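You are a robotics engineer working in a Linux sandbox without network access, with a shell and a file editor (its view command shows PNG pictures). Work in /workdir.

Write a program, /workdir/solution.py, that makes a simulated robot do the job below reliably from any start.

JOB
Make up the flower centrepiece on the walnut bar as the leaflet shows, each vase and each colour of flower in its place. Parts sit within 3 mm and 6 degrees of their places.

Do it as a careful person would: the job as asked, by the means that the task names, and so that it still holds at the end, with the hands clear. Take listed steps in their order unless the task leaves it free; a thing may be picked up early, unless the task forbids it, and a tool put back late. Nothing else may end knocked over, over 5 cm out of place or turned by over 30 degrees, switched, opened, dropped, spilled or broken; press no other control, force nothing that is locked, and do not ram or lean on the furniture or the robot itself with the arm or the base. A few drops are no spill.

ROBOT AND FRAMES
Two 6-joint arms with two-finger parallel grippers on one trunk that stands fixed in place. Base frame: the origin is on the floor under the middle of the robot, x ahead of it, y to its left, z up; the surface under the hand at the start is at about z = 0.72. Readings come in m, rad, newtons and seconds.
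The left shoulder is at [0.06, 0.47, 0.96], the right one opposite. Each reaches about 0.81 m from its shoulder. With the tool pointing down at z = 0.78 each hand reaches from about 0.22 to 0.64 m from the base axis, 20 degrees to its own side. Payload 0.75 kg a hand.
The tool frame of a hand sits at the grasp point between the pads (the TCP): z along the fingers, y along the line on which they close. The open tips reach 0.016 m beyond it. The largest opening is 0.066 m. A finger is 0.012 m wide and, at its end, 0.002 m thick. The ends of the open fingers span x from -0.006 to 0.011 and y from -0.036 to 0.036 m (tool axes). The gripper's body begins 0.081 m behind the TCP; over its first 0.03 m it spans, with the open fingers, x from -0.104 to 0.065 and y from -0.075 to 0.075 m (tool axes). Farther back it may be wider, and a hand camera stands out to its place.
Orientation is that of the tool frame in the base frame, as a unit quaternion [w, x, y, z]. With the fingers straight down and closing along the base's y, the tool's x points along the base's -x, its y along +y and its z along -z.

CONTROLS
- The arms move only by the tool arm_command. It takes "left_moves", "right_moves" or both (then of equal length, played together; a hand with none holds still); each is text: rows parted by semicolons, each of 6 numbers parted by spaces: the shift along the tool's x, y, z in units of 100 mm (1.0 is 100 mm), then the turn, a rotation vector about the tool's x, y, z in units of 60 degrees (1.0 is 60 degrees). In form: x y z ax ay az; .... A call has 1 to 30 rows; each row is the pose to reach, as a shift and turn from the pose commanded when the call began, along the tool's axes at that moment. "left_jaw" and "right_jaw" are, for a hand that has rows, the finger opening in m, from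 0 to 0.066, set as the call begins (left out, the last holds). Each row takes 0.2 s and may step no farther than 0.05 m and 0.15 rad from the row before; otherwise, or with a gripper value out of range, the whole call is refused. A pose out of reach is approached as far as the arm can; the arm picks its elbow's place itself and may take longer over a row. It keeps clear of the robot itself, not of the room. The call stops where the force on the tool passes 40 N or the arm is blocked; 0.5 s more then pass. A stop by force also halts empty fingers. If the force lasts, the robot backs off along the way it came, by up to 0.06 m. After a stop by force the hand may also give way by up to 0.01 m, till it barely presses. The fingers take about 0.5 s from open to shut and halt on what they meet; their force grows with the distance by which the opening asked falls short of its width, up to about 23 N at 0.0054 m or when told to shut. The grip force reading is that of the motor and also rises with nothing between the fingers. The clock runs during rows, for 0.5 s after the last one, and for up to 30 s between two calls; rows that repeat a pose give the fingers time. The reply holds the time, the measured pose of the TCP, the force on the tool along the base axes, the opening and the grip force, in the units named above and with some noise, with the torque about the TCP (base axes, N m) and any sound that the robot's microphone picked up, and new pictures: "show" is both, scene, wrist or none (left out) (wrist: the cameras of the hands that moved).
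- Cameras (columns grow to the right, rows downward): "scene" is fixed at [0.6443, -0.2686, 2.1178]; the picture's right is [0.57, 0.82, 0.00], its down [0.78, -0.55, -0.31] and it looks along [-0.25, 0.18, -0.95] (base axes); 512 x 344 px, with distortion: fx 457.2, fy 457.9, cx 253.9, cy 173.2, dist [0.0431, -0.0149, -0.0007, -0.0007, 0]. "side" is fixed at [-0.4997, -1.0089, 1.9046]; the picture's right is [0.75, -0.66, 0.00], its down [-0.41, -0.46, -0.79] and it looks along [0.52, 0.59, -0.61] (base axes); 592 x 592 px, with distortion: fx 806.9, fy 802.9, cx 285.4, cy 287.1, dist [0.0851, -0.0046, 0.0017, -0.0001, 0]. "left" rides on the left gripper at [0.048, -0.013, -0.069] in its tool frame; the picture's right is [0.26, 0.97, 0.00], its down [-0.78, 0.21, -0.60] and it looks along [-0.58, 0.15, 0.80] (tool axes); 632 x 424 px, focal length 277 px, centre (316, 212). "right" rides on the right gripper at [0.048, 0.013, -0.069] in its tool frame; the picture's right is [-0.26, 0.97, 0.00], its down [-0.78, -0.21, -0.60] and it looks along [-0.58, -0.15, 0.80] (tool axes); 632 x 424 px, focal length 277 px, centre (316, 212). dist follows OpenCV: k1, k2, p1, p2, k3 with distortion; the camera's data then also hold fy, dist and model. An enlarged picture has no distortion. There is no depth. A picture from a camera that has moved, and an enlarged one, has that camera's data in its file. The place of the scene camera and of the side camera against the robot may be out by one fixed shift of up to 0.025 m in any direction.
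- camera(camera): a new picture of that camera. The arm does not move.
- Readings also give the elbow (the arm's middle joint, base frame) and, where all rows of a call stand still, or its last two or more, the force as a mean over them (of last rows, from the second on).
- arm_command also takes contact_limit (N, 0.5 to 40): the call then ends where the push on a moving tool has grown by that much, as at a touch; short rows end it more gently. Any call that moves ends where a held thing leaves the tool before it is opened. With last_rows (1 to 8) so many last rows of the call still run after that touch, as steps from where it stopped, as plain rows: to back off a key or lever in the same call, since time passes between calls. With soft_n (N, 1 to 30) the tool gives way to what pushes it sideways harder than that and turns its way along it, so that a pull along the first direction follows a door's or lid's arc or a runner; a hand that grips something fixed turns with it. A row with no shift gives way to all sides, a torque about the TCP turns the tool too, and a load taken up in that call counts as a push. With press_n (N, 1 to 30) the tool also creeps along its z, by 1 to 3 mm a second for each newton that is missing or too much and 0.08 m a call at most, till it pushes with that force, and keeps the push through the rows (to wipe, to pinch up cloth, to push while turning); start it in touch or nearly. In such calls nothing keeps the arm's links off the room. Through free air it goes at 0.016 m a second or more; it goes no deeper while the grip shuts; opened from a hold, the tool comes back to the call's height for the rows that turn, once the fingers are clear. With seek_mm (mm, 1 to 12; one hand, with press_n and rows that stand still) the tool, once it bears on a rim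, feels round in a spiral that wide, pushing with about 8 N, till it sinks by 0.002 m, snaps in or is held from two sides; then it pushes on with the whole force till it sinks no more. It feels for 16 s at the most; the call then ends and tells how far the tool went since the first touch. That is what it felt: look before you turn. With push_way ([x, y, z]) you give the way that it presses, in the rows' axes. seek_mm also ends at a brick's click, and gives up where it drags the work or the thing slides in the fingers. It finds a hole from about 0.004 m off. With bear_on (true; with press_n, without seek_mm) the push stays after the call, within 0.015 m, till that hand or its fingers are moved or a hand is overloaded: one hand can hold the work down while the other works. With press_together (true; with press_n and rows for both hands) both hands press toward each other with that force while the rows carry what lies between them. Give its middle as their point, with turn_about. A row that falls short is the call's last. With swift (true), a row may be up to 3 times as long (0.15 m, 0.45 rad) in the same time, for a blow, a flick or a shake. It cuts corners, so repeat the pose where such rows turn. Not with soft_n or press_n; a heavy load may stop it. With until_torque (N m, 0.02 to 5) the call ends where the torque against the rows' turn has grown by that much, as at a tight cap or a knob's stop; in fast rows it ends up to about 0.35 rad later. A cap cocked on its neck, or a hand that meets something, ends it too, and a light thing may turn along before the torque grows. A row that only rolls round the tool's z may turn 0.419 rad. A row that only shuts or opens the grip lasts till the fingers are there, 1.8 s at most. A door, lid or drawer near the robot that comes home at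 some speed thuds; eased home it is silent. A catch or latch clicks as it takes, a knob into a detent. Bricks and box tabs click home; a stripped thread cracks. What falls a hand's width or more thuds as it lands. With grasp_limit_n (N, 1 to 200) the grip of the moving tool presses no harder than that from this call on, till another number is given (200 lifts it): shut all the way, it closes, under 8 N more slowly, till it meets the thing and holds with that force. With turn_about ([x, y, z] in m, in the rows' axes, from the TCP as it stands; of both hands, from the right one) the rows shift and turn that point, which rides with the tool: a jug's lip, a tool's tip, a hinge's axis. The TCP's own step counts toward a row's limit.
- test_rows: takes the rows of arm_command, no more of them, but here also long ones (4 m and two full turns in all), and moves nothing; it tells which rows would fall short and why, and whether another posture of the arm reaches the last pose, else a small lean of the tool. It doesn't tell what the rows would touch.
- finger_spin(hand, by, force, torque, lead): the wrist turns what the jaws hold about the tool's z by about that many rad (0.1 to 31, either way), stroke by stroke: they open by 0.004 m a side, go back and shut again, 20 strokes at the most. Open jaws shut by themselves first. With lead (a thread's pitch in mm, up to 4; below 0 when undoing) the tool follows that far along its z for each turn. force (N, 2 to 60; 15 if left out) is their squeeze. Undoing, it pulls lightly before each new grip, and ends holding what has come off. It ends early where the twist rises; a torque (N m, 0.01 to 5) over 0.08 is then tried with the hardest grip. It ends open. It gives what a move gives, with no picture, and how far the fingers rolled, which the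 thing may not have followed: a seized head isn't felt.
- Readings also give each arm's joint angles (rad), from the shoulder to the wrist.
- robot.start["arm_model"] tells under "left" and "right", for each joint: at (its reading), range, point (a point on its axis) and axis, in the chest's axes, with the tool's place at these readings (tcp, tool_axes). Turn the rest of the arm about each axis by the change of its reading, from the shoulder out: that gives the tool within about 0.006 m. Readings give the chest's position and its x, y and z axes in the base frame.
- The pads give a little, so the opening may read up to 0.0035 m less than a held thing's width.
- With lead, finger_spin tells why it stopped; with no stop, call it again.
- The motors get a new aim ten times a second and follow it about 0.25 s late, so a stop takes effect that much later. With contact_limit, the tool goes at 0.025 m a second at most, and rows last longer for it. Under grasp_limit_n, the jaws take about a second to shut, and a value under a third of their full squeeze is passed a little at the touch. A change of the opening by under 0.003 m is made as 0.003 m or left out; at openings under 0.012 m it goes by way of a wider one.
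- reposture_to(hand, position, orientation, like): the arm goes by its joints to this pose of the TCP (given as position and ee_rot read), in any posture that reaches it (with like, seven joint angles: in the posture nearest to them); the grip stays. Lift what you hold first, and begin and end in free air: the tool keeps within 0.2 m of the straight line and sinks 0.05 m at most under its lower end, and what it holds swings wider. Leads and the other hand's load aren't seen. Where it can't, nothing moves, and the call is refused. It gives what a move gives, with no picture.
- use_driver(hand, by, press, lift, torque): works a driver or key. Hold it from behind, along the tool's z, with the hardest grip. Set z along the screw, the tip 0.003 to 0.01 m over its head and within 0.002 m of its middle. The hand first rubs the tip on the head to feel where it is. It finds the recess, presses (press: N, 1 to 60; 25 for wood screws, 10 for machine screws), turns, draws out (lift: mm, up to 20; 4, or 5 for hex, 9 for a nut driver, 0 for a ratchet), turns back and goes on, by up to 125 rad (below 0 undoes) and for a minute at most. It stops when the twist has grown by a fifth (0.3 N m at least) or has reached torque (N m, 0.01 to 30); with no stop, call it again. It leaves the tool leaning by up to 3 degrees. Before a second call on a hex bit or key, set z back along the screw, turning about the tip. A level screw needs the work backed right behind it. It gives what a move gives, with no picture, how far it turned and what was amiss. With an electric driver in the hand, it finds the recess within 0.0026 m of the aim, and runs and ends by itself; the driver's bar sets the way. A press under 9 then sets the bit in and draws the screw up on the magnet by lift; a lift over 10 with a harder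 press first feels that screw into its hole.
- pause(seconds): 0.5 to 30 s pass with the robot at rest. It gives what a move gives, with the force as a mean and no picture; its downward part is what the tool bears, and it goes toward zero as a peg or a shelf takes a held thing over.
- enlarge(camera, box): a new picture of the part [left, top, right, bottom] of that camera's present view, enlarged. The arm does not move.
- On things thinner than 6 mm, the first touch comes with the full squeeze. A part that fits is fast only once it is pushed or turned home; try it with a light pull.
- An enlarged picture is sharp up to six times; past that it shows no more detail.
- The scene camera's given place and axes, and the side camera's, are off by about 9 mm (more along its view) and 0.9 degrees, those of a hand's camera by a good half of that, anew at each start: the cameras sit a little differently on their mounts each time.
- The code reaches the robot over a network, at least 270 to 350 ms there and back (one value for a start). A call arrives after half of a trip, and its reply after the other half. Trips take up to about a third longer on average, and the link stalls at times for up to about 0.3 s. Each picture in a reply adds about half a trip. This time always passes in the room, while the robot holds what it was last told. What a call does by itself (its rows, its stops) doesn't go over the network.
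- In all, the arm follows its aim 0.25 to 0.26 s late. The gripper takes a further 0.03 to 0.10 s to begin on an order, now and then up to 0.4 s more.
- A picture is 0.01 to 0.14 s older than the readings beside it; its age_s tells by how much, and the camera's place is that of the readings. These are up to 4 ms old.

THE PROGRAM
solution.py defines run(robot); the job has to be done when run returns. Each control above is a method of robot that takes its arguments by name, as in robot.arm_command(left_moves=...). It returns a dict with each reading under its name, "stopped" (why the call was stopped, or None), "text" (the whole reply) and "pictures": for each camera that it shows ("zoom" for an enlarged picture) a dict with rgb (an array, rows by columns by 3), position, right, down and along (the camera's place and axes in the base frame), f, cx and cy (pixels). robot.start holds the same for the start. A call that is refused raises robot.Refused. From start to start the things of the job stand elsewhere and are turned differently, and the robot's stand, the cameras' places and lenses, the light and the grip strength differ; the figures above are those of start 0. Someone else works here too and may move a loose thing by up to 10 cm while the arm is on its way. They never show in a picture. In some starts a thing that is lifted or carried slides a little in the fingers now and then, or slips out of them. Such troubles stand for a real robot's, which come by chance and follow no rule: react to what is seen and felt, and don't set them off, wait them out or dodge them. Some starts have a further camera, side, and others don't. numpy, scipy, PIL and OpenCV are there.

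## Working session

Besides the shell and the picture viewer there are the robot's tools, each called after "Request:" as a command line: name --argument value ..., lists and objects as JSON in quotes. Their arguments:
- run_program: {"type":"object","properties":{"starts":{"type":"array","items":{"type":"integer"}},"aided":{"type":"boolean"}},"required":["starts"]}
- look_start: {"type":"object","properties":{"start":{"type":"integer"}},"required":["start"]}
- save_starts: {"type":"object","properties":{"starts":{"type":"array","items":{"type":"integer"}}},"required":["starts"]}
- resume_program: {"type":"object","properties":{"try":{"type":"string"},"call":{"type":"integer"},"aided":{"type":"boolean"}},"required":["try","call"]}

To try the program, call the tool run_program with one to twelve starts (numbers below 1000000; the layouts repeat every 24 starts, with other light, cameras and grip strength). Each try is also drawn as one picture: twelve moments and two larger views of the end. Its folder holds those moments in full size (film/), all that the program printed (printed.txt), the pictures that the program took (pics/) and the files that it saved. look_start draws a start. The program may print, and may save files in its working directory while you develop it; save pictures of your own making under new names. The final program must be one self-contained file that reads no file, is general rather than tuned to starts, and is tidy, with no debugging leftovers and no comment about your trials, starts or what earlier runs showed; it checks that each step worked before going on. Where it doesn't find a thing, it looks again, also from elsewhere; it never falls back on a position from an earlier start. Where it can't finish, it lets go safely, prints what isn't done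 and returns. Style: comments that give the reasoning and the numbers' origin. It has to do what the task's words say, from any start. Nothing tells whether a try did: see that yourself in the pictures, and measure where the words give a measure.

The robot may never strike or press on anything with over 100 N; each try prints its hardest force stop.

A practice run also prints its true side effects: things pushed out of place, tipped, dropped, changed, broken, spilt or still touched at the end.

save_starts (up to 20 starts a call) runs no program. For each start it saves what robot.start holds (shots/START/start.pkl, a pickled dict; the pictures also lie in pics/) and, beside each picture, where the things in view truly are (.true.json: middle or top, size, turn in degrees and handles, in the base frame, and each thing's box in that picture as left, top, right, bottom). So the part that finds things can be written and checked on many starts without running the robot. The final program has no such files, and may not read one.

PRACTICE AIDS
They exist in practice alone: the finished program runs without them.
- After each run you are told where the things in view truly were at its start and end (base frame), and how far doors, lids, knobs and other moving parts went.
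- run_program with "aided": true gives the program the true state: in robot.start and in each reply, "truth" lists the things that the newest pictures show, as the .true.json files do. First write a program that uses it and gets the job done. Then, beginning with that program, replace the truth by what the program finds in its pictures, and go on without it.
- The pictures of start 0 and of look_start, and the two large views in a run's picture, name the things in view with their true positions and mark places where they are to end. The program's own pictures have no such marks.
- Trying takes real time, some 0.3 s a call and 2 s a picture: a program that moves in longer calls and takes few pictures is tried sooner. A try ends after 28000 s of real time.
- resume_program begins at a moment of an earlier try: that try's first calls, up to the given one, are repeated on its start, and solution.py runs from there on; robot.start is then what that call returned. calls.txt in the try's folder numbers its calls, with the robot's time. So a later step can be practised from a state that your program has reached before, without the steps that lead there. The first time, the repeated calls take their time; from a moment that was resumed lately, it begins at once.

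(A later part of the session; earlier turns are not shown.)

```bash
cd /workdir; cat src/d_things.py src/e_parts.py src/f_calib.py
```

```text
# ---------------------------------------------------------------------------------- the things

# The bar, measured in enlarged pictures.  Its x runs from the leaflet's left to its right, its
# y away from the robot: seven vase sockets at the back, three cup sockets in front.
BAR_HALF = np.array([0.185, 0.060, 0.015])
BAR_TOP = TABLE + 0.030
SOCKETS = np.array([[0.052 * k, 0.028, 0] for k in range(-3, 4)] + [[0.104 * k, -0.026, 0] for k in (-1, 0, 1)])
SOCKET_RADII = [0.0134] * 7 + [0.0234] * 3


def box_distance(points, middle, axes, half):
    d = abs((points - middle) @ axes) - half
    return norm(np.maximum(d, 0)) + np.minimum(d.max(-1), 0)


class Bar:
    def __init__(self, x, y, yaw, filled=()):
        self.place = np.array([x, y, yaw], float)
        self.axes = turn(2, yaw)
        self.top = np.array([x, y, BAR_TOP])
        self.ahead = yaw + np.pi / 2  # the bearing from its front to its back
        self.filled = filled  # sockets with a part in them, whose rims say nothing

    def moved(self, x):
        return Bar(*(self.place + x), self.filled)

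    def socket(self, index):
        return self.top + self.axes @ SOCKETS[index]

    def outline(self, eye):
        pieces = []
        for index, radius in enumerate(SOCKET_RADII):
            out = ring(28 if index < 7 else 40) @ self.axes.T
            pieces.append((self.socket(index) + radius * out, out[:, [1, 0, 2]] * [-1, 1, 0], out,
                           1, index not in self.filled))
        for i, count in ((0, 22), (1, 64)):
            along = self.axes[:, 1 - i]
            run = np.linspace(-0.96, 0.96, count)[:, None] * BAR_HALF[1 - i] * along
            for out in (self.axes[:, i], -self.axes[:, i]):
                middle = self.top + BAR_HALF[i] * out
                # Where the side is in view, the top's edge lies between two faces of walnut and
                # the lighter table begins at the foot; elsewhere it begins at the top's edge.
                in_view = unit(eye - middle) @ out
                pieces.append((middle + run, along, out, int(in_view < 0), True))
                pieces.append((middle + run - 2 * BAR_HALF[2] * UP, along, out, 1, in_view > 0.06))
        return Outline(pieces)

    def distance(self, points):
        return box_distance(points, self.top - BAR_HALF[2] * UP, self.axes, BAR_HALF)

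    def probes(self, gap):
        """Pairs of points astride the edges, the first of each on the lighter side."""
        outline = self.outline(self.top + UP)
        points, out = outline.points[outline.facing][::2], outline.out[outline.facing][::2]
        return points + gap * out, points - gap * out


def lightness(view, blur):
    return np.log(cv2.GaussianBlur(view.rgb[..., 1].astype(np.float32), (0, 0), blur) + 10)


def spot_bar(view, filled=()):
    """Search the whole table for the bar: dark sockets in a slab that is darker than the table."""
    xs, ys = np.arange(0.15, 0.95, 0.002), np.arange(-0.6, 0.6, 0.002)
    picture, _ = view.plan(xs, ys, BAR_TOP, lightness(view, 0.7))
    slopes = [cv2.Sobel(picture, cv2.CV_32F, *order) / 8 for order in ((0, 1), (1, 0))]
    size = np.hypot(*slopes) + 0.03  # edges count by their direction, hardly by their contrast
    best = (-1.0, None)
    for yaw in np.radians(np.arange(-130, -49, 2)):
        outline = Bar(0, 0, yaw, filled).outline(UP * 2)
        keep = outline.facing
        cells = np.round(outline.points[keep, :2] / 0.002).astype(int) + 100
        score = 0
        for i in (0, 1):
            kernel = np.zeros((201, 201), np.float32)
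            np.add.at(kernel, tuple(cells.T), outline.out[keep, i] / keep.sum())
            score = score + cv2.filter2D(slopes[i] / size, -1, kernel, borderType=cv2.BORDER_CONSTANT)
        row, column = np.unravel_index(score.argmax(), score.shape)
        if score.max() > best[0]:
            best = (score.max(), Bar(xs[row], ys[column], yaw, filled))
    note("spot_bar", best[0], best[1].place)  #DBG
    return best[1] if best[0] > 0.25 else None


def first_aim(view, bar, hidden):
    """A rough camera correction for an uncalibrated hand: slide the bar's pattern over the picture.

    The range covers 6 degrees of wrist error together with the scene camera's 35 mm.
    """
    picture = lightness(view, 1.5)
    light, dark = bar.probes(0.004)
    shifts = grid(*[np.arange(-72, 73, 3)] * 2)[:, None]
    open_air = (~hidden).astype(np.float32)
    best = (-np.inf,)
    for rise, roll in grid([-0.03, -0.015, 0, 0.015, 0.03], np.radians(np.arange(-8, 9, 2))):
        trial = view.nudged(np.r_[0, 0, rise, 0, 0, roll])
        a, b = trial.project(light) + shifts, trial.project(dark) + shifts
        contrast = np.clip(sample(picture, a) - sample(picture, b), -0.25, 0.25)
        score = np.sum(contrast * sample(open_air, b) * view.inside(b), 1)
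        if score.max() > best[0]:
            best = (score.max(), trial.project(dark) + shifts[score.argmax()])
    x, keep = np.zeros(6), view.inside(best[1])
    for _ in range(4):
        trials = [view.nudged(x + d).project(dark[keep]).ravel() for d in np.vstack([np.zeros(6), 1e-5 * np.eye(6)])]
        slope = (np.array(trials[1:]) - trials[0]).T / 1e-5
        hold = np.diag([1e5] * 3 + [1e3] * 3)
        x += np.linalg.solve(slope.T @ slope + hold, slope.T @ (best[1][keep].ravel() - trials[0]) - hold @ x)
    return x


# Each kind of part as fitted to pictures from two sides: its radius, its height, the radius of
# its mouth, and the height of the chamfer round its foot.
SHAPES = {"tall": (0.013, 0.105, 0.009, 0.0), "short": (0.013, 0.075, 0.009, 0.0),
          "cup": (0.023, 0.0347, 0.0202, 0.0017), "tealight": (0.0191, 0.0162, 0.0, 0.0),
          "flower": (0.002, 0.134, 0.0, 0.0)}
HEAD_RADIUS, HEAD_HEIGHT = 0.021, 0.014
HEART_RADIUS, HEART_HEIGHT = 0.0057, 0.130
BLOCK_TOP, BLOCK_FLOOR = TABLE + 0.040, TABLE + 0.008  # the flowers' block and the bottom of its holes
# The leaflet's steps: the kind of part, its colour, and the sockets that it goes to.
STEPS = [("tall", None, (1, 3, 5)), ("short", None, (0, 2, 4, 6)), ("cup", None, (7, 8, 9)),
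         ("tealight", None, (7, 8, 9)), ("flower", "red", (3, 1, 5)), ("flower", "yellow", (0, 6)),
         ("flower", "white", (2, 4))]


def missing(parts):
    """The kinds and colours of which the leaflet needs more than these parts."""
    have = collections.Counter((part.kind, part.colour) for part in parts)
    return [(kind, colour) for kind, colour, places in STEPS if have[kind, colour] < len(places)]


def cylinder_distance(points, foot, axis, radius, low, high):
    along = (points - foot) @ axis
    out = np.sqrt(np.maximum(np.sum((points - foot) ** 2, -1) - along ** 2, 0)) - radius
    beyond = np.maximum(low - along, along - high)
    return np.hypot(np.maximum(out, 0), np.maximum(beyond, 0)) + np.minimum(np.maximum(out, beyond), 0)


class Part:
    """A vase, cup, tealight or flower: a cylinder from its foot along its axis."""

    def __init__(self, kind, foot, axis=UP, colour=None):
        self.kind, self.colour, self.name = kind, colour, object()
        self.foot, self.axis = np.array(foot, float), np.array(axis, float)
        self.radius, self.height, self.mouth, self.chamfer = SHAPES[kind]
        self.sunk = 0.0  # how much of its lower end is out of sight in a hole
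        self.place = None  # the socket that it stands in or over, once it is put there
        self.seated = False  # whether it was seen to sit there as it should
        self.lost = False  # whether it has turned out not to be where it is noted
        self.stray = False  # whether it has fallen, so that only the hands can measure it

    @property
    def top(self):
        return self.foot + self.height * self.axis

    @property
    def middle(self):
        return self.foot + self.height / 2 * self.axis

    def way_out(self):
        """The shift that takes it out of its hole, or off what it lies on."""
        return (self.sunk + 0.013) * (self.axis if self.sunk else UP)

    def at(self, foot, axis):
        other = copy.copy(self)
        other.foot, other.axis = foot, axis
        return other

    def tipped(self, angles, height):
        """Tipped by two small angles about the point at that height of its axis."""
        axis = unit(self.axis + frame_about(self.axis)[:, :2] @ angles)
        return self.at(self.foot + (self.axis - axis) * height, axis)

    def moved(self, x):
        """Shifted by x[:3], and tipped about its middle by x[3:5]."""
        return self.at(self.foot + x[:3], self.axis).tipped(x[3:5], self.height / 2)

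    def distance(self, points):
        d = cylinder_distance(points, self.foot, self.axis, self.radius, 0, self.height)
        if self.kind == "flower":
            d = np.minimum(d, cylinder_distance(points, self.foot, self.axis, HEAD_RADIUS,
                                                self.height - HEAD_HEIGHT, self.height))
        return d

    def outline(self, eye):
        flower = self.kind == "flower"
        offset = eye - self.foot
        rise = offset @ self.axis
        toward = unit(offset - rise * self.axis)
        side, away = np.cross(self.axis, toward), max(offset @ toward, 1e-4)
        cos, above = min(self.radius / away, 1.0), (rise - self.height) / away
        heights = np.arange(0.003, self.height - (0.019 if flower else 0.002), 0.002)
        shown = (heights > self.sunk + 0.002) & (cos < 0.7)
        if flower:
            depth = self.height - HEAD_HEIGHT - heights  # under the head, whose rim hides what is behind it
            shown &= depth * (away - HEAD_RADIUS) > (rise - self.height + HEAD_HEIGHT) * HEAD_RADIUS
        pieces = []
        for sign in (1, -1):
            out = cos * toward + sign * np.sqrt(1 - cos ** 2) * side
            pieces.append((self.foot + self.radius * out + heights[:, None] * self.axis, self.axis, out, int(flower), shown))
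        if flower:  # the stem's round end, and the heart, a ball flattened to 0.68
            for height, radius, flat, count in ((self.radius, self.radius, 1.0, 12), (HEART_HEIGHT, HEART_RADIUS, 0.68, 44)):
                squash = np.eye(3) + (flat - 1) * np.outer(self.axis, self.axis)
                up = unit(np.cross(np.linalg.solve(squash, offset - height * self.axis), side))
                out = ring(count) @ np.array([side, up, 0 * up])
                along = ring(count) @ np.array([up, -side, 0 * up]) @ squash
                if flat == 1:
                    shown = (out @ up < 0) & (self.sunk == 0)
                else:  # from low down the petals cover its lower half
                    shown = (above > 0.6) | (above > 0.15) & (out @ up > 0.3)
                pieces.append((self.foot + height * self.axis + radius * out @ squash, along, out, int(flat == 1), shown))
            return Outline(pieces)
        out = ring(int(self.radius / 0.0004)) @ np.array([toward, side, self.axis])
        along, near = np.cross(self.axis, out), out @ toward > cos + 0.15
        pieces.append((self.foot + self.radius * out + self.chamfer * self.axis, along, out,
                       0, (near | (rise < 0)) & (self.sunk == 0)))
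        vase = self.kind in ("tall", "short")  # whose top does not stand out against its near side
        pieces.append((self.top + (self.radius - 0.0002) * out - 0.0002 * self.axis, along, out,
                       0, ~near | (above > 0.2 and not vase) if above > 0 else near))
        if vase:
            pieces.append((self.top + self.mouth * out, along, out, 0, above > 0.3))
        elif self.kind == "cup":  # its rounded rim ends inside 0.9 mm down, and it has a seam 8.4 mm down
            pieces.append((self.top + self.mouth * out - 0.0009 * self.axis, along, out,
                           0, (out @ toward < -0.4) & (above > 0.15)))
            pieces.append((self.top + self.radius * out - 0.0084 * self.axis, along, out, 0, out @ toward > cos + 0.35))
        return Outline(pieces)


class Box:
    def __init__(self, middle, axes, half):
        self.middle, self.axes, self.half = np.array(middle), axes, np.array(half)

    def distance(self, points):
        return box_distance(points, self.middle, self.axes, self.half)

    def corners(self):
        return self.middle + grid([-1, 1], [-1, 1], [-1, 1]) * self.half @ self.axes.T


# The gripper behind its fingers, in tool axes (middle, half size), measured in the other hand's
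# pictures: the fingers' rail, the camera, the bracket on the other side, and the wrist.
HAND_BOXES = [([0.0025, 0, -0.087], [0.0225, 0.075, 0.019]), ([0.050, 0, -0.083], [0.015, 0.027, 0.020]),
              ([-0.06, 0, -0.112], [0.06, 0.025, 0.026]), ([0, 0, -0.17], [0.035, 0.04, 0.065])]
FINGER_TIP, FINGER_MIDDLE = 0.016, 0.0035  # where the fingers end along z, and where they lie along x


def finger_section(back):
    """Half the width and the thickness of a finger, that far back from its tip."""
    return np.minimum(0.005 + 0.42 * back, 0.031), np.minimum(0.002 + 0.39 * back, 0.026)


class Hand:
    """A gripper as something that stands in the way."""

    def __init__(self, tcp, axes, width, margin=0.0, boxes=HAND_BOXES):
        self.tcp, self.axes, self.width, self.margin, self.boxes = tcp, axes, width, margin, boxes

    def distance(self, points):
        p = (points - self.tcp) @ self.axes
        back, y = FINGER_TIP - p[..., 2], abs(p[..., 1]) - self.width / 2
        half, thick = finger_section(back)
        x = abs(p[..., 0] - FINGER_MIDDLE)
        d = np.max([-back, back - 0.084, -y, 0.93 * (y - thick), 0.93 * (x - half)], 0)
        for middle, size in self.boxes:
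            d = np.minimum(d, box_distance(p, middle, np.eye(3), size) - self.margin)
        return d


def hand_points(width):
    """Points over the gripper's surface in tool axes, closest together near the finger tips."""
    points = []
    for back in (0, 0.004, 0.008, 0.013, 0.019, 0.026, 0.034, 0.043, 0.053, 0.063, 0.073, 0.083):
        half, thick = finger_section(back)
        section = grid(FINGER_MIDDLE + np.linspace(-half, half, 3 if back < 0.02 else 5),
                       [width / 2, width / 2 + thick], [FINGER_TIP - back])
        points += [section, section * [1, -1, 1]]
    for middle, size in HAND_BOXES:
        cells = grid(*[np.linspace(-1, 1, int(2 * s / 0.02) + 2) for s in size])
        points.append(middle + cells[abs(cells).max(1) == 1] * size)
    return np.vstack(points)


def nearest(solids, points):
    return np.min([solid.distance(points) for solid in solids], 0)


def shadow(eye, solids, margin=0.002):
    """A test for points that the solids hide from the eye."""
    def hidden(points):
        ray, middle = eye - points, points.mean(0)
        steps = np.minimum(np.arange(0.002, 0.45, 0.004), norm(ray)[:, None] - 0.02)
        probes = points[:, None] + unit(ray)[:, None] * steps[..., None]
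        line, spread = np.linspace(middle, eye, 40), norm(points - middle).max() + 0.012
        near = [solid for solid in solids if solid.distance(line).min() < spread]
        return nearest(near, probes).min(1) < margin if near else np.zeros(len(points), bool)
    return hidden


def finger_mask(view, margin):
    """The pixels of a hand's picture that its own fingers cover."""
    mask = np.zeros(view.rgb.shape[:2], np.uint8)
    tcp, axes = view.arm.pose(view.joints + view.arm.calibration[:6])
    for sign in (1, -1):
        points = hand_points(view.width)[:200]
        points = tcp + points[(points[:, 1] * sign > 0) & (points[:, 2] > -0.06)] @ axes.T
        pixels = view.project(points[(points - view.eye) @ view.axes[:, 2] > 0.004])
        hull = cv2.convexHull(np.clip(pixels, -5000, 5000).astype(np.int32))
        cv2.fillConvexPoly(mask, hull, 1)
        cv2.polylines(mask, [hull], True, 1, 2 * margin)
    return mask > 0


# -------------------------------------------------------------------------------- calibration

CAMERA_IN_TOOL = np.array([0.048, 0, -0.069])
FREE_CAMERA = firm([0.03] * 3 + [0.1] * 3)  # a prior that leaves a camera's pose to the picture


def camera_ahead(arm, q):
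    """Where the hand's camera would be in these postures, and which way it would look."""
    tcp, axes = arm.pose(q)
    return tcp + axes @ (CAMERA_IN_TOOL - [0, 0.013 * arm.out, 0]), axes @ unit(np.array([-0.58, 0.15 * arm.out, 0.80]))


def calibration_postures(arm, bar, count):
    """Postures high over everything from which the bar is in full view, as unlike as possible.

    The first looks straight at the bar with the fingers down, which is the easiest to recognise.
    """
    chance = np.random.default_rng(0)
    tcp = bar.top + chance.uniform([-0.36, -0.3, 0.185], [0.0, 0.3, 0.30], (6000, 3))
    bearing = bearing_of(bar.top - tcp)
    axes = tool_axes(bearing + chance.uniform(-1.3, 1.3, 6000), chance.uniform(-0.45, 0.65, 6000))
    q = arm.solve(tcp, axes @ turn(0, chance.uniform(-0.4, 0.4, 6000)))
    eye, ahead = camera_ahead(arm, q)
    off_centre = angle_between(bar.top - eye, ahead)
    # The fingers cover the far half of the picture, so the bar has to lie on the near side.
    near_side = np.einsum("ni,nij->nj", unit(bar.top - eye), arm.pose(q)[1])[:, 0] > -0.5
    good = (arm.room(q) > 0.1) & (off_centre < 0.55) & near_side & (norm(bar.top - eye) < 0.42)
    good &= (abs(q[:, 3]) < 1.3) & (abs(q[:, 5]) < 2.0) & (arm.pose(q)[0][:, 1] * arm.out > -0.15)
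    q, ease = q[good], (off_centre + angle_between(axes[..., 2], -UP) + 2 * norm(bar.top - eye))[good]
    chosen = [q[ease.argmin()]]
    while len(chosen) < count:
        chosen.append(q[np.min([norm((q - c) * [3, 2, 1.5, 1, 1.5, 0.7]) for c in chosen], 0).argmax()])
    route = chosen[:1]
    rest = chosen[1:]
    while rest:
        route.append(rest.pop(int(np.argmin([norm(c - route[-1]) for c in rest]))))
    return route


class Calibration:
    """Both arms' calibrations (15 numbers each) and the bar's place (3), fitted to pictures of the bar."""

    def __init__(self, arms, bar):
        self.arms, self.first_guess = arms, bar
        self.x, self.sights = np.zeros(33), []

    @property
    def bar(self):
        return self.first_guess.moved(self.x[30:])

    def add(self, view, hidden=None):
        """Match the bar with the camera's pose left free, and keep the picture if that works."""
        bar, mask = self.bar, finger_mask(view, 14)
        covered = mask.astype(np.float32)
        for search in (False, True):
            start = view.nudged(first_aim(view, bar, mask)) if search else view
            sight = Sight(lambda x: (start.nudged(x), bar), range(6),
                          hidden or (lambda points: sample(covered, start.project(points)) > 0))
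            x, _ = fit([sight], FREE_CAMERA, (8, 6, 4, 3, 2, 2))
            agreed, shown = sight.agreement(x)
            note("lock", view.arm.side, search, agreed, shown, x)  #DBG
            if agreed > max(120, 0.68 * shown):
                own = 15 * self.arms.index(view.arm) + np.arange(15)
                sight.model = lambda x: (view.at(*view.placed(x[own])), self.first_guess.moved(x[30:]))
                sight.unknowns = list(own) + [30, 31, 32]
                self.sights.append(sight)
                self.adjust((0, 0))
                return True
        return False

    def adjust(self, reaches):
        prior = firm(np.r_[CALIBRATION_SPREAD, CALIBRATION_SPREAD, 0.02, 0.02, 0.03])
        self.x, _ = fit(self.sights, prior, reaches, self.x)
        for i, arm in enumerate(self.arms):
            arm.calibration = self.x[15 * i:15 * i + 15]

    def settle(self):
        """Match all pictures anew; returns the bar's true place."""
        self.adjust((0, 2, 2))
        agreed, shown = np.sum([sight.agreement(self.x) for sight in self.sights], 0)
        note("calibrated", agreed, shown, np.median(abs(np.concatenate([s.misses(self.x) for s in self.sights]))), (1000 * self.x).round())  #DBG
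        if agreed < 0.6 * shown:
            raise Setback("the pictures of the bar do not agree")
        return self.bar

    def from_above(self):
        """Show the bar to each hand from postures that are safe while nothing else is known."""
        for arm in self.arms:
            kept = 0
            for q in calibration_postures(arm, self.bar, 9):
                arm.follow(arm.swing(arm.q, q, count=int(abs(q - arm.q).max() / 0.15) + 3))
                kept += self.add(arm.look())
            arm.follow(arm.swing(arm.q, arm.parked()))
            if kept < 6:
                raise Setback("too few pictures of the bar to calibrate on")
        return self.settle()
```

```bash
cd /workdir; cat src/g_survey.py src/h_plan.py
```

```text
# ------------------------------------------------------------------------- the view from above

def workplace(bar, step):
    """The xs and ys of the table round the bar: as far as the arms reach, and a margin."""
    return bar.top[0] + np.arange(-0.37, 0.33, step), bar.top[1] + np.arange(-0.62, 0.62, step)


class SceneCamera:
    def __init__(self, robot):
        self.robot = robot
        self.correction = np.zeros(6)

    def look(self, point=None, size=None):
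        if point is None:
            self.whole = View(self.robot.camera(camera="scene")["pictures"]["scene"])
            return self.whole.nudged(self.correction)
        box = self.whole.nudged(self.correction).box_around(point, size)
        return View(self.robot.enlarge(camera="scene", box=box)["pictures"]["zoom"]).nudged(self.correction)

    def calibrate(self, bar):
        """Find the camera's pose from the bar, whose place the hands have measured."""
        seen = spot_bar(self.look(), bar.filled)
        if seen is None:
            raise Setback("the scene camera does not see the bar")
        view = self.look(seen.top, 0.34)
        sight = Sight(lambda x: (view.nudged(x), bar), range(6))
        shift = np.r_[bar.top - seen.top, 0, 0, 0]
        x, _ = fit([sight], firm([0.02] * 3 + [0.012] * 3), (12, 8, 6, 4, 3, 2, 2), shift)
        agreed, shown = sight.agreement(x)
        note("scene camera", agreed, shown, x)  #DBG
        if agreed < 0.55 * shown:
            raise Setback("the bar is not where the hands saw it")
        self.correction = np.r_[self.correction[:3] + x[:3],
                                to_rotvec(from_rotvec(x[3:]) @ from_rotvec(self.correction[3:]))]

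    def overview(self, bar, around=None):
        """Enlarged pictures joined into one that looks straight down, a millimetre to the pixel.

        It is sharp round the given points, or else all over.
        """
        whole = self.look()
        xs, ys = workplace(bar, 0.001)
        coarse, open_ = whole.plan(xs, ys, TABLE)
        joined = coarse.copy()
        cells = grid(xs[::20], ys[::20], [TABLE])
        wanted = open_[::20, ::20].ravel() & (np.sum(((cells - bar.top)[:, :2] / [0.29, 0.56]) ** 4, 1) < 1)
        if around is not None:
            wanted &= norm(cells[:, None] - [on_level(whole, point, TABLE) for point in around]).min(1) < 0.04
        pixels = whole.project(cells)
        for _ in range(9):
            if wanted.sum() < (25 if around is None else 3):
                break
            box = whole.box_around(cells[len(cells) // 2], 0.42)
            half = (np.array(box[2:]) - box[:2]) / 2 - 3
            covers = np.all(abs(pixels[wanted] - pixels[::3, None]) < half, -1)
            # Cover the outermost cells first, so that no slivers are left over.
            weight = 1 + 50 * np.sum((cells[wanted] - cells[wanted].mean(0)) ** 2, -1)
            tile, inside = self.look(cells[::3][(covers @ weight).argmax()], 0.42).plan(xs, ys, TABLE)
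            gain = coarse[inside].mean(0) / tile[inside].mean(0)  # each picture has its own exposure
            joined[inside] = tile[inside] * gain
            wanted &= ~inside[::20, ::20].ravel()
        f = (whole.eye[2] - TABLE) / 0.001
        corner = (whole.eye[:2] - [xs[0], ys[0]]) / 0.001 + 0.5
        return View({"rgb": joined, "position": whole.eye, "right": [0, 1, 0], "down": [1, 0, 0],
                     "along": [0, 0, -1], "f": f, "cx": corner[1], "cy": corner[0]})


def colours(view, local=True):
    """Lightness, greenness and blueness of each pixel as logarithms, less those of the table: of
    all of it, or of that round about, as its sheen changes from place to place."""
    r, g, b = np.moveaxis(np.log(view.smooth + 8), -1, 0)
    image = np.dstack([g, g - r, b - r])
    wood = image[::4, ::4].reshape(-1, 3)
    wood = wood[(wood[:, 2] < -0.25) & (wood[:, 1] < 0) & (wood[:, 0] > np.median(wood[:, 0]) - 0.3)]
    image -= np.median(wood, 0)
    small, sheen = image[::4, ::4], np.zeros(3, np.float32)
    for most in (0.6, 0.3) * local:
        wood = np.all(abs(small - sheen) < [most + 0.1, 0.2, most], -1).astype(np.float32)
        weight = cv2.GaussianBlur(wood, (0, 0), 9)[..., None] + 0.02
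        sheen = cv2.GaussianBlur(small * wood[..., None], (0, 0), 9) / weight
    return image - cv2.resize(sheen, image.shape[1::-1]) if local else image


def round_things(view, xs, ys, z, radii):
    """Where the picture has rings of these radii on the level z: (score, centre), best first."""
    picture, inside = view.plan(xs, ys, z, np.log(view.smooth + 20))
    gx, gy = (cv2.Sobel(picture, cv2.CV_32F, *order) / 8 for order in ((0, 1), (1, 0)))
    size = np.sum(gx ** 2 + gy ** 2, -1) + 0.02 ** 2
    # Doubling the edges' angle makes it the same for light on dark and for dark on light.
    doubled = np.sum(gx ** 2 - gy ** 2, -1) / size, np.sum(2 * gx * gy, -1) / size
    x, y = np.mgrid[-27:28, -27:28] * (xs[1] - xs[0])
    band = sum(np.exp(-0.5 * ((np.hypot(x, y) - r) / 0.0006) ** 2) / r for r in radii)
    angle = 2 * np.arctan2(y, x)
    score = sum(cv2.filter2D(image * inside, -1, band * wave / band.sum())
                for image, wave in zip(doubled, (np.cos(angle), np.sin(angle))))
    peaks = np.argwhere((score == cv2.dilate(score, np.ones((15, 15)))) & (score > 0.3))
    return sorted(((score[i, j], np.array([xs[i], ys[j], z])) for i, j in peaks), key=lambda p: -p[0])


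def colour_round(view, image, centre, radii, percentile=50):
    points = np.vstack([centre + r * ring(24) for r in radii])
    return np.percentile(sample(image, view.project(points)), percentile, 0)


def on_level(view, point, z):
    """The point on the level z that lies behind or before this one in the picture."""
    return view.eye + (point - view.eye) * (z - view.eye[2]) / (point[2] - view.eye[2])


def spot_parts(view, bar, block, leaflet, known, missed=()):
    """The upright parts besides the known ones, by the rings on their tops and by their colours.
    What a hand has twice missed at a place is not taken to stand there.

    The limits lie midway between what the parts and what all else show in such pictures.
    """
    xs, ys = workplace(bar, 0.001)
    image = colours(view)
    found = []
    for score, centre in round_things(view, xs, ys, TABLE + 0.09, (0.009, 0.0128)):
        low, high = colour_round(view, image, centre, np.arange(0.002, 0.013, 0.002), [10, 90])
        if score > 0.7 and high[0] - low[0] > 0.5 and high[0] > -0.25 and high[2] > 0.25:
            # Glare may whiten the rim, so the side that faces the camera is asked for its colour too.
            side = centre + 0.011 * unit((view.eye - centre) * [1, 1, 0]) - np.outer(np.arange(0.015, 0.05, 0.005), UP)
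            teal = np.clip(2 * (max(high[1], np.median(sample(image, view.project(side))[:, 1])) - 0.37), -0.5, 0.5)
            found += [(score + 0.5 + teal, "short", None, centre), (score + 0.5 - teal, "tall", None, centre)]
    for score, centre in round_things(view, xs, ys, BLOCK_FLOOR + 0.132, (HEART_RADIUS + 0.0005,)):
        heart, petals = (colour_round(view, image, centre, r) for r in ([0.003], [0.011, 0.014]))
        colour = "red" if petals[1] < -0.6 else "white" if petals[2] > -0.35 else "yellow"
        in_block = block and block.distance(centre - 0.11 * UP) < 0.005
        if score > 0.48 and heart[2] < -0.4 and -0.3 < heart[1] < 0.7 and heart[0] > -0.8 and in_block:
            found.append((score + 1, "flower", colour, centre))
    # A cup's inner ring passes for a tealight and the other way round, but with a lower score.
    for kind in ("cup", "tealight"):
        radius, height = SHAPES[kind][:2]
        for score, centre in round_things(view, xs, ys, TABLE + height, (radius - 0.0002,)):
            light, green, _ = colour_round(view, image, centre, [0.006, 0.012])
            if score > 0.7 and abs(green) < 0.5 and (light > 0 or kind == "cup"):
                found.append((score, kind, None, centre))
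    parts = list(known)
    for score, kind, colour, centre in sorted(found, key=lambda f: -f[0]):
        floor = BLOCK_FLOOR if kind == "flower" else TABLE
        height = SHAPES[kind][1]
        part = Part(kind, on_level(view, centre, floor + height) - height * UP, colour=colour)
        part.sunk = BLOCK_TOP - BLOCK_FLOOR if kind == "flower" else 0.0
        apart = all(norm(on_level(view, other.top, centre[2]) - centre) > 0.018 for other in parts)
        refuted = sum(other.kind == kind and norm(other.top - part.top) < 0.008 for other in missed) > 1
        wanted = (kind, colour) in missing(parts)
        if wanted and apart and not refuted and on_open_table(part.foot, bar, leaflet, part.radius - 0.005):
            parts.append(part)
    return parts[len(known):]


def on_open_table(points, bar, leaflet, margin):
    """Whether points lie clear of the bar and of the leaflet, whose drawings show parts too."""
    clear = bar.distance(points * [1, 1, 0] + (TABLE + 0.015) * UP) > margin
    if leaflet:  # its lower edge is 0.078 before the middle of its box
        along = (points - leaflet.middle) @ leaflet.axes[:, 1]
        behind = (points - leaflet.middle) @ np.cross(leaflet.axes[:, 1], UP) + 0.078
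        clear &= (abs(along) > leaflet.half[1]) | (behind < -margin)
    return clear


def spot_strays(view, part, bar, things):
    """Where the picture has patches of a part's colour that none of the known things explains, as
    points just over the table, those first that are nearest in size."""
    light, green, blue = np.moveaxis(colours(view), -1, 0)
    if part.colour == "red":
        patches = green < -0.8
    elif part.kind == "short":
        patches = (green > 0.35) & (blue > np.maximum(0.7, 0.9 * green))
    elif part.kind == "cup" or part.colour == "yellow":
        patches = (blue < -0.5) & (abs(green) < 0.4) & (light > -0.4)
    else:
        patches = (blue > 0.25) & (abs(green) < 0.35) & (light > -0.5)
    patches = patches.astype(np.uint8)
    for thing in things:
        if isinstance(thing, Part) or isinstance(thing, Box) and thing.middle[2] > BLOCK_TOP:
            points = part_points(thing) if isinstance(thing, Part) else thing.corners()
            hull = cv2.convexHull(np.clip(view.project(points), -5000, 5000).astype(np.int32))
            cv2.fillConvexPoly(patches, hull, 0)
            cv2.polylines(patches, [hull], True, 0, 7)
    patches = cv2.morphologyEx(cv2.morphologyEx(patches, cv2.MORPH_CLOSE, np.ones((7, 7))), cv2.MORPH_OPEN, np.ones((5, 5)))
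    size = 0.001 if part.kind == "flower" else 2 * part.radius * max(part.height, part.radius)
    found = []
    for stats, pixel in list(zip(*cv2.connectedComponentsWithStats(patches)[2:]))[1:]:
        point = on_level(view, view.eye + view.axes @ np.r_[(pixel - view.centre) / view.focal, 1], TABLE + 0.015)
        misfit = abs(np.log(stats[cv2.CC_STAT_AREA] / view.scale(point) ** 2 / size))
        if misfit < 1.8 and 0.22 < point[0] < bar.top[0] + 0.25 and abs(point[1] - bar.top[1]) < 0.58:
            found.append((misfit, point))
    return [point for _, point in sorted(found, key=lambda f: f[0])]


def spot_block(view, bar):
    """The green block that holds the flowers, as a box round all that is green."""
    xs, ys = workplace(bar, 0.002)
    picture, inside = view.plan(xs, ys, BLOCK_TOP, colours(view, local=False))
    green = (picture[..., 1] > 0.6) & (picture[..., 2] < 0.9 * picture[..., 1]) & inside
    green = cv2.morphologyEx(green.astype(np.uint8), cv2.MORPH_OPEN, np.ones((4, 4)))
    green = cv2.morphologyEx(green, cv2.MORPH_CLOSE, np.ones((21, 21)))
    count, labels, stats, _ = cv2.connectedComponentsWithStats(green)
    if count < 2 or stats[1:, cv2.CC_STAT_AREA].max() < 1500:
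        return None
    cells = np.argwhere(labels == 1 + stats[1:, cv2.CC_STAT_AREA].argmax())
    middle, size, angle = cv2.minAreaRect(cells.astype(np.float32))
    return Box([xs[0] + 0.002 * middle[0], ys[0] + 0.002 * middle[1], (TABLE + BLOCK_TOP) / 2],
               turn(2, np.radians(angle)), [0.001 * size[0], 0.001 * size[1], (BLOCK_TOP - TABLE) / 2])


def spot_leaflet(view, bar):
    """The leaflet behind the bar, by its lower edge: 0.505 wide, 0.205 high, leaning by 31 degrees."""
    xs, ys = bar.top[0] + np.arange(-0.1, 0.33, 0.002), workplace(bar, 0.002)[1]
    picture, _ = view.plan(xs, ys, TABLE, colours(view, local=False))
    paper = ((picture[..., 2] > 0.15) & (abs(picture[..., 1]) < 0.4)).astype(np.float32)
    step = np.roll(paper, -2, 0) - np.maximum(np.roll(paper, 2, 0), np.roll(paper, 8, 0))
    best = (0.4, None)
    for yaw in np.radians(np.arange(-30, 30.1, 0.5)):
        kernel = np.zeros((255, 255), np.float32)
        np.add.at(kernel, tuple(np.round(127 + np.arange(-126, 127)[:, None] * turn(2, yaw)[:2, 1]).astype(int).T), 1 / 253)
        # Of two edges that are as good, the nearer one is the leaflet and the other the sill.
        score = cv2.filter2D(step, -1, kernel, borderType=cv2.BORDER_CONSTANT) - 0.001 * np.arange(len(xs))[:, None]
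        row, column = np.unravel_index(score.argmax(), score.shape)
        if score.max() > best[0]:
            axes = turn(2, yaw) @ turn(1, np.radians(31))
            best = (score.max(), Box([xs[row], ys[column], TABLE] + axes @ [0.03, 0, 0.1025], axes, [0.03, 0.258, 0.105]))
    return best[1]


# ------------------------------------------------------------------------------------ planning

SOCKET_DEPTH = 0.018  # for vases and cups alike
RECESS_DEPTH = 0.0075  # of a cup, for its tealight
BORE_DEPTH = 0.0625  # of a vase, for its flower
# How deep each kind is lowered into its hole before it is let go; the rest it slides by itself.
LOWERED = {"tall": 0.014, "short": 0.014, "cup": 0.011, "tealight": 0.004, "flower": BORE_DEPTH}
# A leaning part dips into its hole by radius x lean, about 1.5 mm, and the rim then centres it.
LEAN = {"tall": 0.11, "short": 0.11, "cup": 0.075, "tealight": 0.07, "flower": 0.0}
# A stem has a round end and 5 mm of play in its vase, so a flower always comes to lean on the rim:
# by 3 degrees if its foot is 1.7 mm toward that side, by 9 if that has slid to the other wall, as
# it does after any knock.  So it is let go leaning a little, just short of the floor and the rim.
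STEM_PLAY, FLOWER_LEAN, STEM_AT_RIM = 0.0047, 0.03, 0.0035
BACK_OFF = 0.055  # the fingers come and go along their own axis from this far

# For each kind, the ways to hold it: the height over its foot, its thickness there, how far that
# point lies beyond the TCP (low parts are taken with the very tips), and the pitches of the hand in
# degrees (at the last one the camera nearly touches).  A tealight is held so high that the tips'
# lowest corners end level with the cup's rim.  A flower is held by its stem or by its head, but
# not from straight above, where the head hides the stem from the camera.
GRASPS = {"tall": [(0.088, 0.026, 0.004, (0, 15, 30, 45, 55, 65, 75)), (0.068, 0.026, 0.004, (30, 45, 55, 65, 75))],
          "short": [(0.062, 0.026, 0.006, (0, 15, 30, 45, 55, 65, 72)), (0.066, 0.026, 0.010, (56, 62, 68, 74))],
          "cup": [(0.028, 0.046, 0.009, (0, 15, 30, 40, 48, 56))],
          "tealight": [(0.0135, 0.038, 0.010, (0,)), (0.0148, 0.038, 0.010, (15,)), (0.0158, 0.038, 0.010, (30, 40, 50))],
          "flower": [(height, 0.004, 0.006, (50, 62, 74)) for height in (0.088, 0.055)]
          + [(0.126, 0.040, 0.004, (20, 35, 50)), (0.126, 0.040, 0.009, (62, 72, 80))]}
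# A fallen part may also be taken in any other way that leaves its top free for the other hand.
# Below zero the hand is rolled over; at 180 it comes at the foot.
ANY_PITCH = (50, 70, 90, 110, 130, 155, 180, -50, -70, -90, -110, -130)
FIRST_GRIPS = {"tall": [(0.025, 0.026, 0.008), (0.050, 0.026, 0.008)], "short": [(0.012, 0.026, 0.008), (0.030, 0.026, 0.008)],
               "cup": [(0.008, 0.046, 0.009)], "tealight": [(0.004, 0.038, 0.010)],
               "flower": [(0.025, 0.004, 0.011), (0.055, 0.004, 0.010), (0.088, 0.004, 0.008), (0.126, 0.040, 0.007)]}
HEADINGS = np.radians(np.arange(-180, 180, 4))


class Limb:
    def __init__(self, start, end):
        self.start, self.way = start, end - start

    def distance(self, points):
        share = np.clip((points - self.start) @ self.way / (self.way @ self.way), 0, 1)
        return norm(points - self.start - share[..., None] * self.way) - 0.045


def arm_solids(arm, q=None, width=None):
    """An arm as the other one has to avoid it; the margin is for what the boxes leave out."""
    q = arm.q if q is None else q
    elbow, wrist, _, _ = links(q)
    return [Hand(*arm.pose(q), arm.width if width is None else width, 0.012),
            Limb(arm.shoulder, arm.shoulder + elbow), Limb(arm.shoulder + elbow, arm.shoulder + wrist)]


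def part_points(part):
    """Points over a part's surface."""
    across = frame_about(part.axis)
    rings = [(part.radius, h) for h in np.linspace(0, part.height, int(part.height / 0.015) + 2)]
    if part.kind == "flower":
        rings += [(HEAD_RADIUS, part.height), (HEAD_RADIUS, part.height - HEAD_HEIGHT)]
    return np.vstack([part.foot + h * part.axis + r * ring(12) @ across.T for r, h in rings])


def clearance(arm, postures, width, solids, load=None, floor=TABLE):
    """The least gap in each posture between the solids or the table and the hand, the forearm and
    a load (points in tool axes).  The gripper's body is known less well than its tips."""
    points = hand_points(width)
    doubt, tips = 0.03 * norm(points), np.flatnonzero(points[:, 2] > 0)
    if load is not None:
        points, doubt = np.vstack([points, load]), np.r_[doubt, np.zeros(len(load))]
    elbow, wrist, tcp, axes = links(postures)
    share = np.linspace(0, 1, 7)[:, None]
    points = arm.shoulder + np.concatenate([tcp[:, None] + points @ np.swapaxes(axes, 1, 2),
                                            wrist[:, None] + share * (elbow - wrist)[:, None]], 1)
    doubt = np.r_[doubt, np.full(7, 0.05)]
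    points[:, tips, 2] += 0.004  # it does no harm if the tips brush what is under them
    gap = (points[..., 2] - floor - doubt).min(1)
    for solid in solids:
        # The whole gripper lies within 0.17 of a point 0.11 behind the TCP.
        near = solid.distance(arm.shoulder + tcp - 0.11 * axes[..., 2]) < 0.24 + 0.2 * isinstance(solid, (Hand, Limb))
        if near.any():
            gap[near] = np.minimum(gap[near], (solid.distance(points[near]) - doubt).min(1))
    return gap


class Grasp:
    """How an arm holds a part; the heading is free at each end, as all parts are round."""

    def __init__(self, arm, kind, height, thickness, beyond, pitch):
        self.arm, self.height, self.thickness, self.pitch = arm, height, thickness, pitch
        self.name = (arm.side, height, pitch)
        self.axis = UP @ tool_axes(0, np.radians(pitch))  # the part's axis and foot in tool axes
        self.pads = np.array([FINGER_MIDDLE, 0, beyond])  # the point between the pads that holds it
        self.foot = self.pads - height * self.axis
        self.worth = 1 - 0.0017 * abs(pitch) - 20 * (beyond - 0.004)  # steep and deep grips are firmest
        self.by_stem = thickness < 0.01
        self.opening = thickness + (0.020 if self.by_stem else 0.014)
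        # Fingers that leave a tealight must not come to grip the cup under it.
        self.release = thickness + (0.015 if self.by_stem or kind == "tealight" else 0.008)

    def pose(self, foot, heading, axis=UP):
        """The hand's pose that puts the part there, with the fingers toward the heading."""
        axes = frame_about(self.axis).T
        axes = frame_about(axis) @ turn(2, heading + np.pi / 2 - np.arctan2(axes[1, 1], axes[0, 1])) @ axes
        return foot - axes @ self.foot, axes

    def solids(self, part, heading):
        """The arm as it will be when it has left the part there, and when it has backed off."""
        tcp, axes = self.pose(part.foot, heading, part.axis)
        return [solid for back in (0, BACK_OFF)
                for solid in arm_solids(self.arm, self.arm.solve(tcp - back * axes[:, 2], axes), self.release)]

    def room(self, part):
        """How well the arm reaches the part with its best heading, whatever may be in the way."""
        return self.arm.room(self.arm.solve(*self.pose(part.foot, HEADINGS, part.axis))).max()

    def merits(self, part, width, solids, lean=0.0, facing=None):
        """The merit of each heading for taking or leaving the part where it is; below 0 for no way.

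        The hand must be clear at the part, backed off from it, and with the part raised out of
        its hole; with a lean, also while the part leans outward by that much over the hole.
        Headings along facing, or against it, are preferred.
        """
        arm = self.arm
        tcp, axes = self.pose(part.foot, HEADINGS, part.axis)
        back, rise = -BACK_OFF * axes[..., 2], part.way_out()
        stages = [(tcp + shift, axes) for shift in (0, 0.4 * back, back, rise / 2, rise)]
        if lean:
            leaning = unit(UP + lean * unit((part.foot - arm.shoulder) * [1, 1, 0]))
            stages += [self.pose(part.foot + shift, HEADINGS, leaning) for shift in (rise / 3, rise)]
        q = np.array([arm.solve(*stage) for stage in stages])
        room = np.where(abs(q - q[0]).max((0, 2)) < 1.0, arm.room(q).min(0), -1)
        gap = np.where(room > 0, 1.0, -1.0)
        # The way up from the backed-off place matters under the heads of flowers.
        upward = [arm.solve(tcp + back + height * UP, axes) for height in (0.025, 0.05)]
        for stage, postures in enumerate(list(q) + upward):
            open_ = gap > 0
            if open_.any():
                shut = 3 <= stage < len(q)
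                gap[open_] = np.minimum(gap[open_], clearance(arm, postures[open_], self.thickness if shut else width,
                                                              solids + [part] * (self.by_stem and not shut)))
        merit = np.minimum(gap / 0.007, 1.0) - 0.1 + 0.2 * np.minimum(gap / 0.02, 1.0)
        ease = (0.5 + 0.5 * np.minimum(room / 0.35, 1)) * (1 - 0.03 * abs(q[0, :, 5]))
        if facing is not None:
            ease *= 1 - 0.5 * np.sin(HEADINGS - facing) ** 2
        return np.where(merit > 0, merit * ease, -1)


def best_heading(merits):
    return merits.max(), HEADINGS[merits.argmax()]


def grasps_for(arms, kind, fallen=False):
    ways = GRASPS[kind] + [(*grip, ANY_PITCH) for grip in FIRST_GRIPS[kind] if fallen]
    return [Grasp(arm, kind, *grip, pitch) for arm in arms for *grip, pitches in ways for pitch in pitches]
```

```bash
cd /workdir; cat src/i_table.py
```

```text
# ------------------------------------------------------------------- moving about and measuring

# The share of a part's outline that agreed, the part as measured, and the doubt left of its tilt.
Measured = collections.namedtuple("Measured", "share part doubt")


def better(*measurements):
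    return max(measurements, key=lambda measured: measured.share)


class Workplace:
    """What is known of the table, and the ways of moving over it and of looking at it."""

    def __init__(self, robot):
        self.robot = robot
        self.arms = [Arm(robot, "left"), Arm(robot, "right")]
        self.camera = SceneCamera(robot)
        self.bar = self.block = self.leaflet = None
        self.parts = []
        self.missed = []  # parts that a hand did not find where the scene camera had seen them
        self.setbacks, self.chance = 0, np.random.default_rng(0)
        # The platform that the arms stand on, with the 0.02 that the robot keeps from it.
        self.bounds = [Box([-0.1, 0, 0.79], np.eye(3), [0.3, 0.62, 0.065])]

    def other(self, arm):
        return self.arms[1 - self.arms.index(arm)]

    def things(self, *without):
        for arm in self.arms:
            if arm.held:
                arm.carried()
        names = [getattr(thing, "name", thing) for thing in without]
        return [t for t in [self.bar, self.block, self.leaflet] + self.parts + self.bounds
                if t and getattr(t, "name", t) not in names]

    def seat(self, kind, index):
        """A part of that kind as it will stand at that socket."""
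        floor = self.bar.socket(index) - SOCKET_DEPTH * UP
        depth, under = {"tealight": (RECESS_DEPTH, "cup"),
                        "flower": (BORE_DEPTH, "tall" if index % 2 else "short")}.get(kind, (SOCKET_DEPTH, None))
        part = Part(kind, floor + (SHAPES[under][1] - depth if under else 0) * UP)
        part.sunk, part.place = depth, index
        if kind == "flower":  # tall ones lean back and short ones forward, which leaves room for the fingers
            part.axis = unit(UP + (1 if index % 2 else -1) * FLOWER_LEAN * self.bar.axes[:, 1])
        return part

    def set_bar(self, bar):
        """Note a new place of the bar, and of all that rides on it."""
        placed = [part for part in self.parts if part.place is not None]
        for part in placed:
            part.foot = part.foot + bar.socket(part.place) - self.bar.socket(part.place)
        self.bar, bar.filled = bar, tuple(part.place for part in placed)

    def park(self, *arms):
        for arm in arms:
            if abs(arm.q - arm.parked()).max() > 0.1:
                self.travel(arm, arm.parked())
            if not arm.aim_known:
                arm.settle_at(arm.parked())

    def way(self, arm, goal, width):
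        """Up, across and down again, no higher than it takes to pass everything by 0.015.

        Returns the postures and by how much the worst of them is clearer than it has to be.
        """
        solids, other = self.things(arm.held), arm_solids(self.other(arm))
        load = part_points(arm.held.at(arm.grasp.foot, arm.grasp.axis)) if arm.held else None
        ends = clearance(arm, np.array([arm.q, goal]), width, solids, load)
        best = (-np.inf, None)
        for height in np.arange(0.78, 1.18, 0.03):
            up, down = arm.raised(arm.q, height), arm.raised(goal, height)[::-1]
            across = arm.swing(up[-1], down[0], count=int(abs(up[-1] - down[0]).max() / 0.1) + 4)
            path = np.clip(np.vstack([up, across, down]), *(JOINT_ENDS + arm.calibration[:6]))
            wanted = np.r_[np.full(len(up), min(ends[0] - 0.002, 0.004)), np.full(len(across), 0.015),
                           np.full(len(down), min(ends[1] - 0.002, 0.006))]
            apart = clearance(arm, path, width, other, load, floor=0.0)
            spare = min((clearance(arm, path, width, solids, load) - wanted).min(),
                        apart.min() - min(apart[0] - 0.001, 0.008), (arm.room(path).min() + 0.14) / 5)
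            if abs(np.diff(path, axis=0)).max() < 0.9 and spare > best[0]:
                best = (spare, list(path[1:]) + [goal])
            if best[0] >= 0:
                break
        note("way", arm.side, height, best[0])  #DBG
        return best

    def travel(self, arm, goal, jaw=None):
        """Go to a posture; the other arm is sent home first if it is in the way and has nothing."""
        width = arm.width if jaw is None else max(jaw, arm.width)
        spare, path = self.way(arm, goal, width)
        other = self.other(arm)
        if spare < 0 and not other.held and abs(other.q - other.parked()).max() > 0.1:
            room, out_of_the_way = self.way(other, other.parked(), other.width)
            if room > max(spare, -0.008):
                other.follow(out_of_the_way)
                spare, path = self.way(arm, goal, width)
        if spare < -0.008:
            raise Setback("no clear way for the %s arm" % arm.side)
        arm.follow(path, jaw=jaw)

    def watch(self, arm, targets, bearing, slope, coming=()):
        """Bring this arm's camera to where it sees the target points, if it can be along that
        bearing (or against it) and looking down by that slope.  It also keeps clear of the solids
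        that are coming.  After setbacks, chance has a say, so that it looks from elsewhere."""
        solids = self.things() + arm_solids(self.other(arm))
        middle = targets.mean(0)
        bearings, slopes, distance, short = grid(np.radians(np.arange(-110, 111, 10)), np.radians([20, 28, 36, 46, 56]),
                                                 [0.17, 0.21, 0.26, 0.33, 0.42], np.radians([10, 22])).T
        bearings = bearings + bearing_of(middle - arm.shoulder)
        ray = np.stack([np.cos(bearings) * np.cos(slopes), np.sin(bearings) * np.cos(slopes), -np.sin(slopes)], 1)
        # The camera looks 36 degrees ahead of the fingers; the target is to lie short of its axis.
        axes = tool_axes(bearings, np.radians(90 - 36) - slopes + short)
        q = arm.solve(middle - distance[:, None] * ray - axes @ CAMERA_IN_TOOL, axes)
        eye, ahead = camera_ahead(arm, q)
        outside = np.mean(angle_between(targets - eye[:, None], ahead[:, None]) > 0.72, 1)
        merit = (abs(np.cos(bearings - bearing)) - 1.5 * distance - abs(slopes - slope) + np.minimum(arm.room(q), 0.2)
                 - 0.04 * abs(q - arm.q).max(1) - 2 * outside + 0.07 * min(self.setbacks, 3) * self.chance.normal(size=len(q)))
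        good = []
        for i in np.argsort(-merit):
            if len(good) > 5 and merit[i] < sorted(good)[-6][0]:
                break
            if arm.room(q[i]) > 0.03 and clearance(arm, q[i:i + 1], JAW_MAX, solids + list(coming))[0] > 0.02:
                hidden = shadow(eye[i], solids + [Hand(*arm.pose(q[i]), JAW_MAX, boxes=[])], -0.001)(targets)
                good.append((merit[i] - 2 * hidden.mean(), i))
        for score, i in sorted(good, reverse=True)[:12]:
            spare, path = self.way(arm, q[i], JAW_MAX)
            if spare > -0.003:
                note("watch", arm.side, score, distance[i], np.degrees([bearings[i] - bearing, slopes[i]]))  #DBG
                arm.follow(path, jaw=JAW_MAX)
                return arm.look()
        raise Setback("the %s hand finds no place to look from" % arm.side)

    def hidden_from(self, view, thing):
        """A test for the points of a thing that others cover in this picture."""
        hands = [solid for arm in self.arms for solid in arm_solids(arm)]
        if view.arm:
            hands = [Hand(*view.arm.pose(view.joints + view.arm.calibration[:6]), view.width, boxes=[]),
                     Hand(*self.other(view.arm).pose(), self.other(view.arm).width)]
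        return shadow(view.eye, self.things(thing) + hands, 0.001)

    def search(self, views, groups, shifts, possible=None, coarse=False):
        """Of groups of parts, each tried at all the shifts, the one that lies best along the edges.

        The groups hold the same parts in different poses; what covers them is taken from the first,
        unless the search is coarse.  possible(part, shifts) may rule some out.
        """
        scores = np.zeros((len(groups), len(shifts)))
        for view in views:
            directions = edge_directions(view, max(1.0, (0.0018 if coarse else 0.0006) * view.scale(groups[0][0].middle)))
            keeps = [coarse or ~self.hidden_from(view, part)(part.outline(view.eye).points) for part in groups[0]]
            for row, group in zip(scores, groups):
                for part, keep in zip(group, keeps):
                    row += edge_scores(view, directions, part.outline(view.eye), keep, shifts)
        if possible:
            scores[~np.array([possible(group[0], shifts) for group in groups])] = -np.inf
        group, shift = np.unravel_index(scores.argmax(), scores.shape)
        return [part.at(part.foot + shifts[shift], part.axis) for part in groups[group]]

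    def search_tips(self, views, part, height, most, shifts, possible=None):
        """The best of a part's poses when it is tipped by up to most about that height, and shifted."""
        step = 0.0022 / max(height, part.height - height, part.radius)
        steps = step * np.arange(-int(most / step), int(most / step) + 1)
        tips = sorted((tip for tip in grid(steps, steps) if norm(tip) <= most), key=norm)
        return self.search(views, [[part.tipped(tip, height)] for tip in tips], shifts, possible)[0]

    def bar_models(self, parts):
        """The bar and the vases and cups among the parts that sit in it, each with a function that
        gives it for a shift of the bar."""
        bar = self.bar
        return [(bar, bar.moved)] + [
            (part, lambda x, p=part: p.at(p.foot + bar.moved(x).socket(p.place) - bar.socket(p.place), p.axis))
            for part in parts if part.seated and part.mouth]

    def align(self, views, socket, but):
        """Fit the bar's place and the cameras' poses to the bar and to the vases and cups near a
        socket, but for one part.  Returns the views as corrected."""
        snap("align", self, but, views, socket)  #DBG
        bar = self.bar
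        models = self.bar_models(part for part in self.parts
                                 if part is not but and norm((part.foot - bar.socket(socket))[:2]) < 0.06)
        owns = 3 + np.arange(6 * len(views)).reshape(-1, 6)
        sights = [Sight(lambda x, v=view, k=own, m=model: (v.nudged(x[k]), m(x[:3])), [0, 1, 2, *own],
                        self.hidden_from(view, thing)) for thing, model in models for view, own in zip(views, owns)]
        prior = block_diag(firm([0.0012, 0.0012, 0.003]), *[view.firmness for view in views])
        agreed, shown, x, information = fit_near_or_far(sights, prior)
        note("align", agreed, shown, (1000 * x[:3]).round(1), (1000 * x[3:].reshape(-1, 6)[:, :3]).round(1).tolist())  #DBG
        if shown > 60 and agreed < 0.4 * shown:
            raise Setback("the bar is not where it was")
        self.set_bar(bar.moved(x[:3]))
        views = [view.nudged(x[own]) for view, own in zip(views, owns)]
        for view, own in zip(views, owns):  # the edges' own bias of about 0.2 mm remains
            view.firmness = np.linalg.inv(np.linalg.inv(information[np.ix_(own, own)]) + np.diag([2e-4 ** 2] * 3 + [0] * 3))
        return views

    def measure(self, part, views, spread, reaches=NEAR):
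        """Fit a part to pictures; spread is that of its shift and tip."""
        snap("measure", self, part, views, spread, reaches)  #DBG
        owns = 5 + np.arange(6 * len(views)).reshape(-1, 6)
        sights = [Sight(lambda x, v=view, k=own: (v.nudged(x[k]), part.moved(x[:5])), [0, 1, 2, 3, 4, *own],
                        self.hidden_from(view, part)) for view, own in zip(views, owns)]
        x, information = fit(sights, block_diag(firm(spread), *[view.firmness for view in views]), reaches)
        agreed, shown = np.transpose([sight.agreement(x) for sight in sights])
        # A pose that suits one picture only is wrong, however much of the part that one shows.
        share = min(agreed.sum() / max(shown.sum(), 30), np.min((agreed + 6) / (shown + 6)) + 0.1)
        doubt = np.sqrt(np.linalg.eigvalsh(np.linalg.inv(information)[3:5, 3:5])[-1])
        note("measure", part.kind, np.stack([agreed, shown], 1).tolist(), (1000 * x[:5]).round(1), "%.2f %.3f" % (share, doubt))  #DBG
        _S['last'] = sights, x, agreed, shown  #DBG
        return Measured(share, part.moved(x[:5]), doubt)
```

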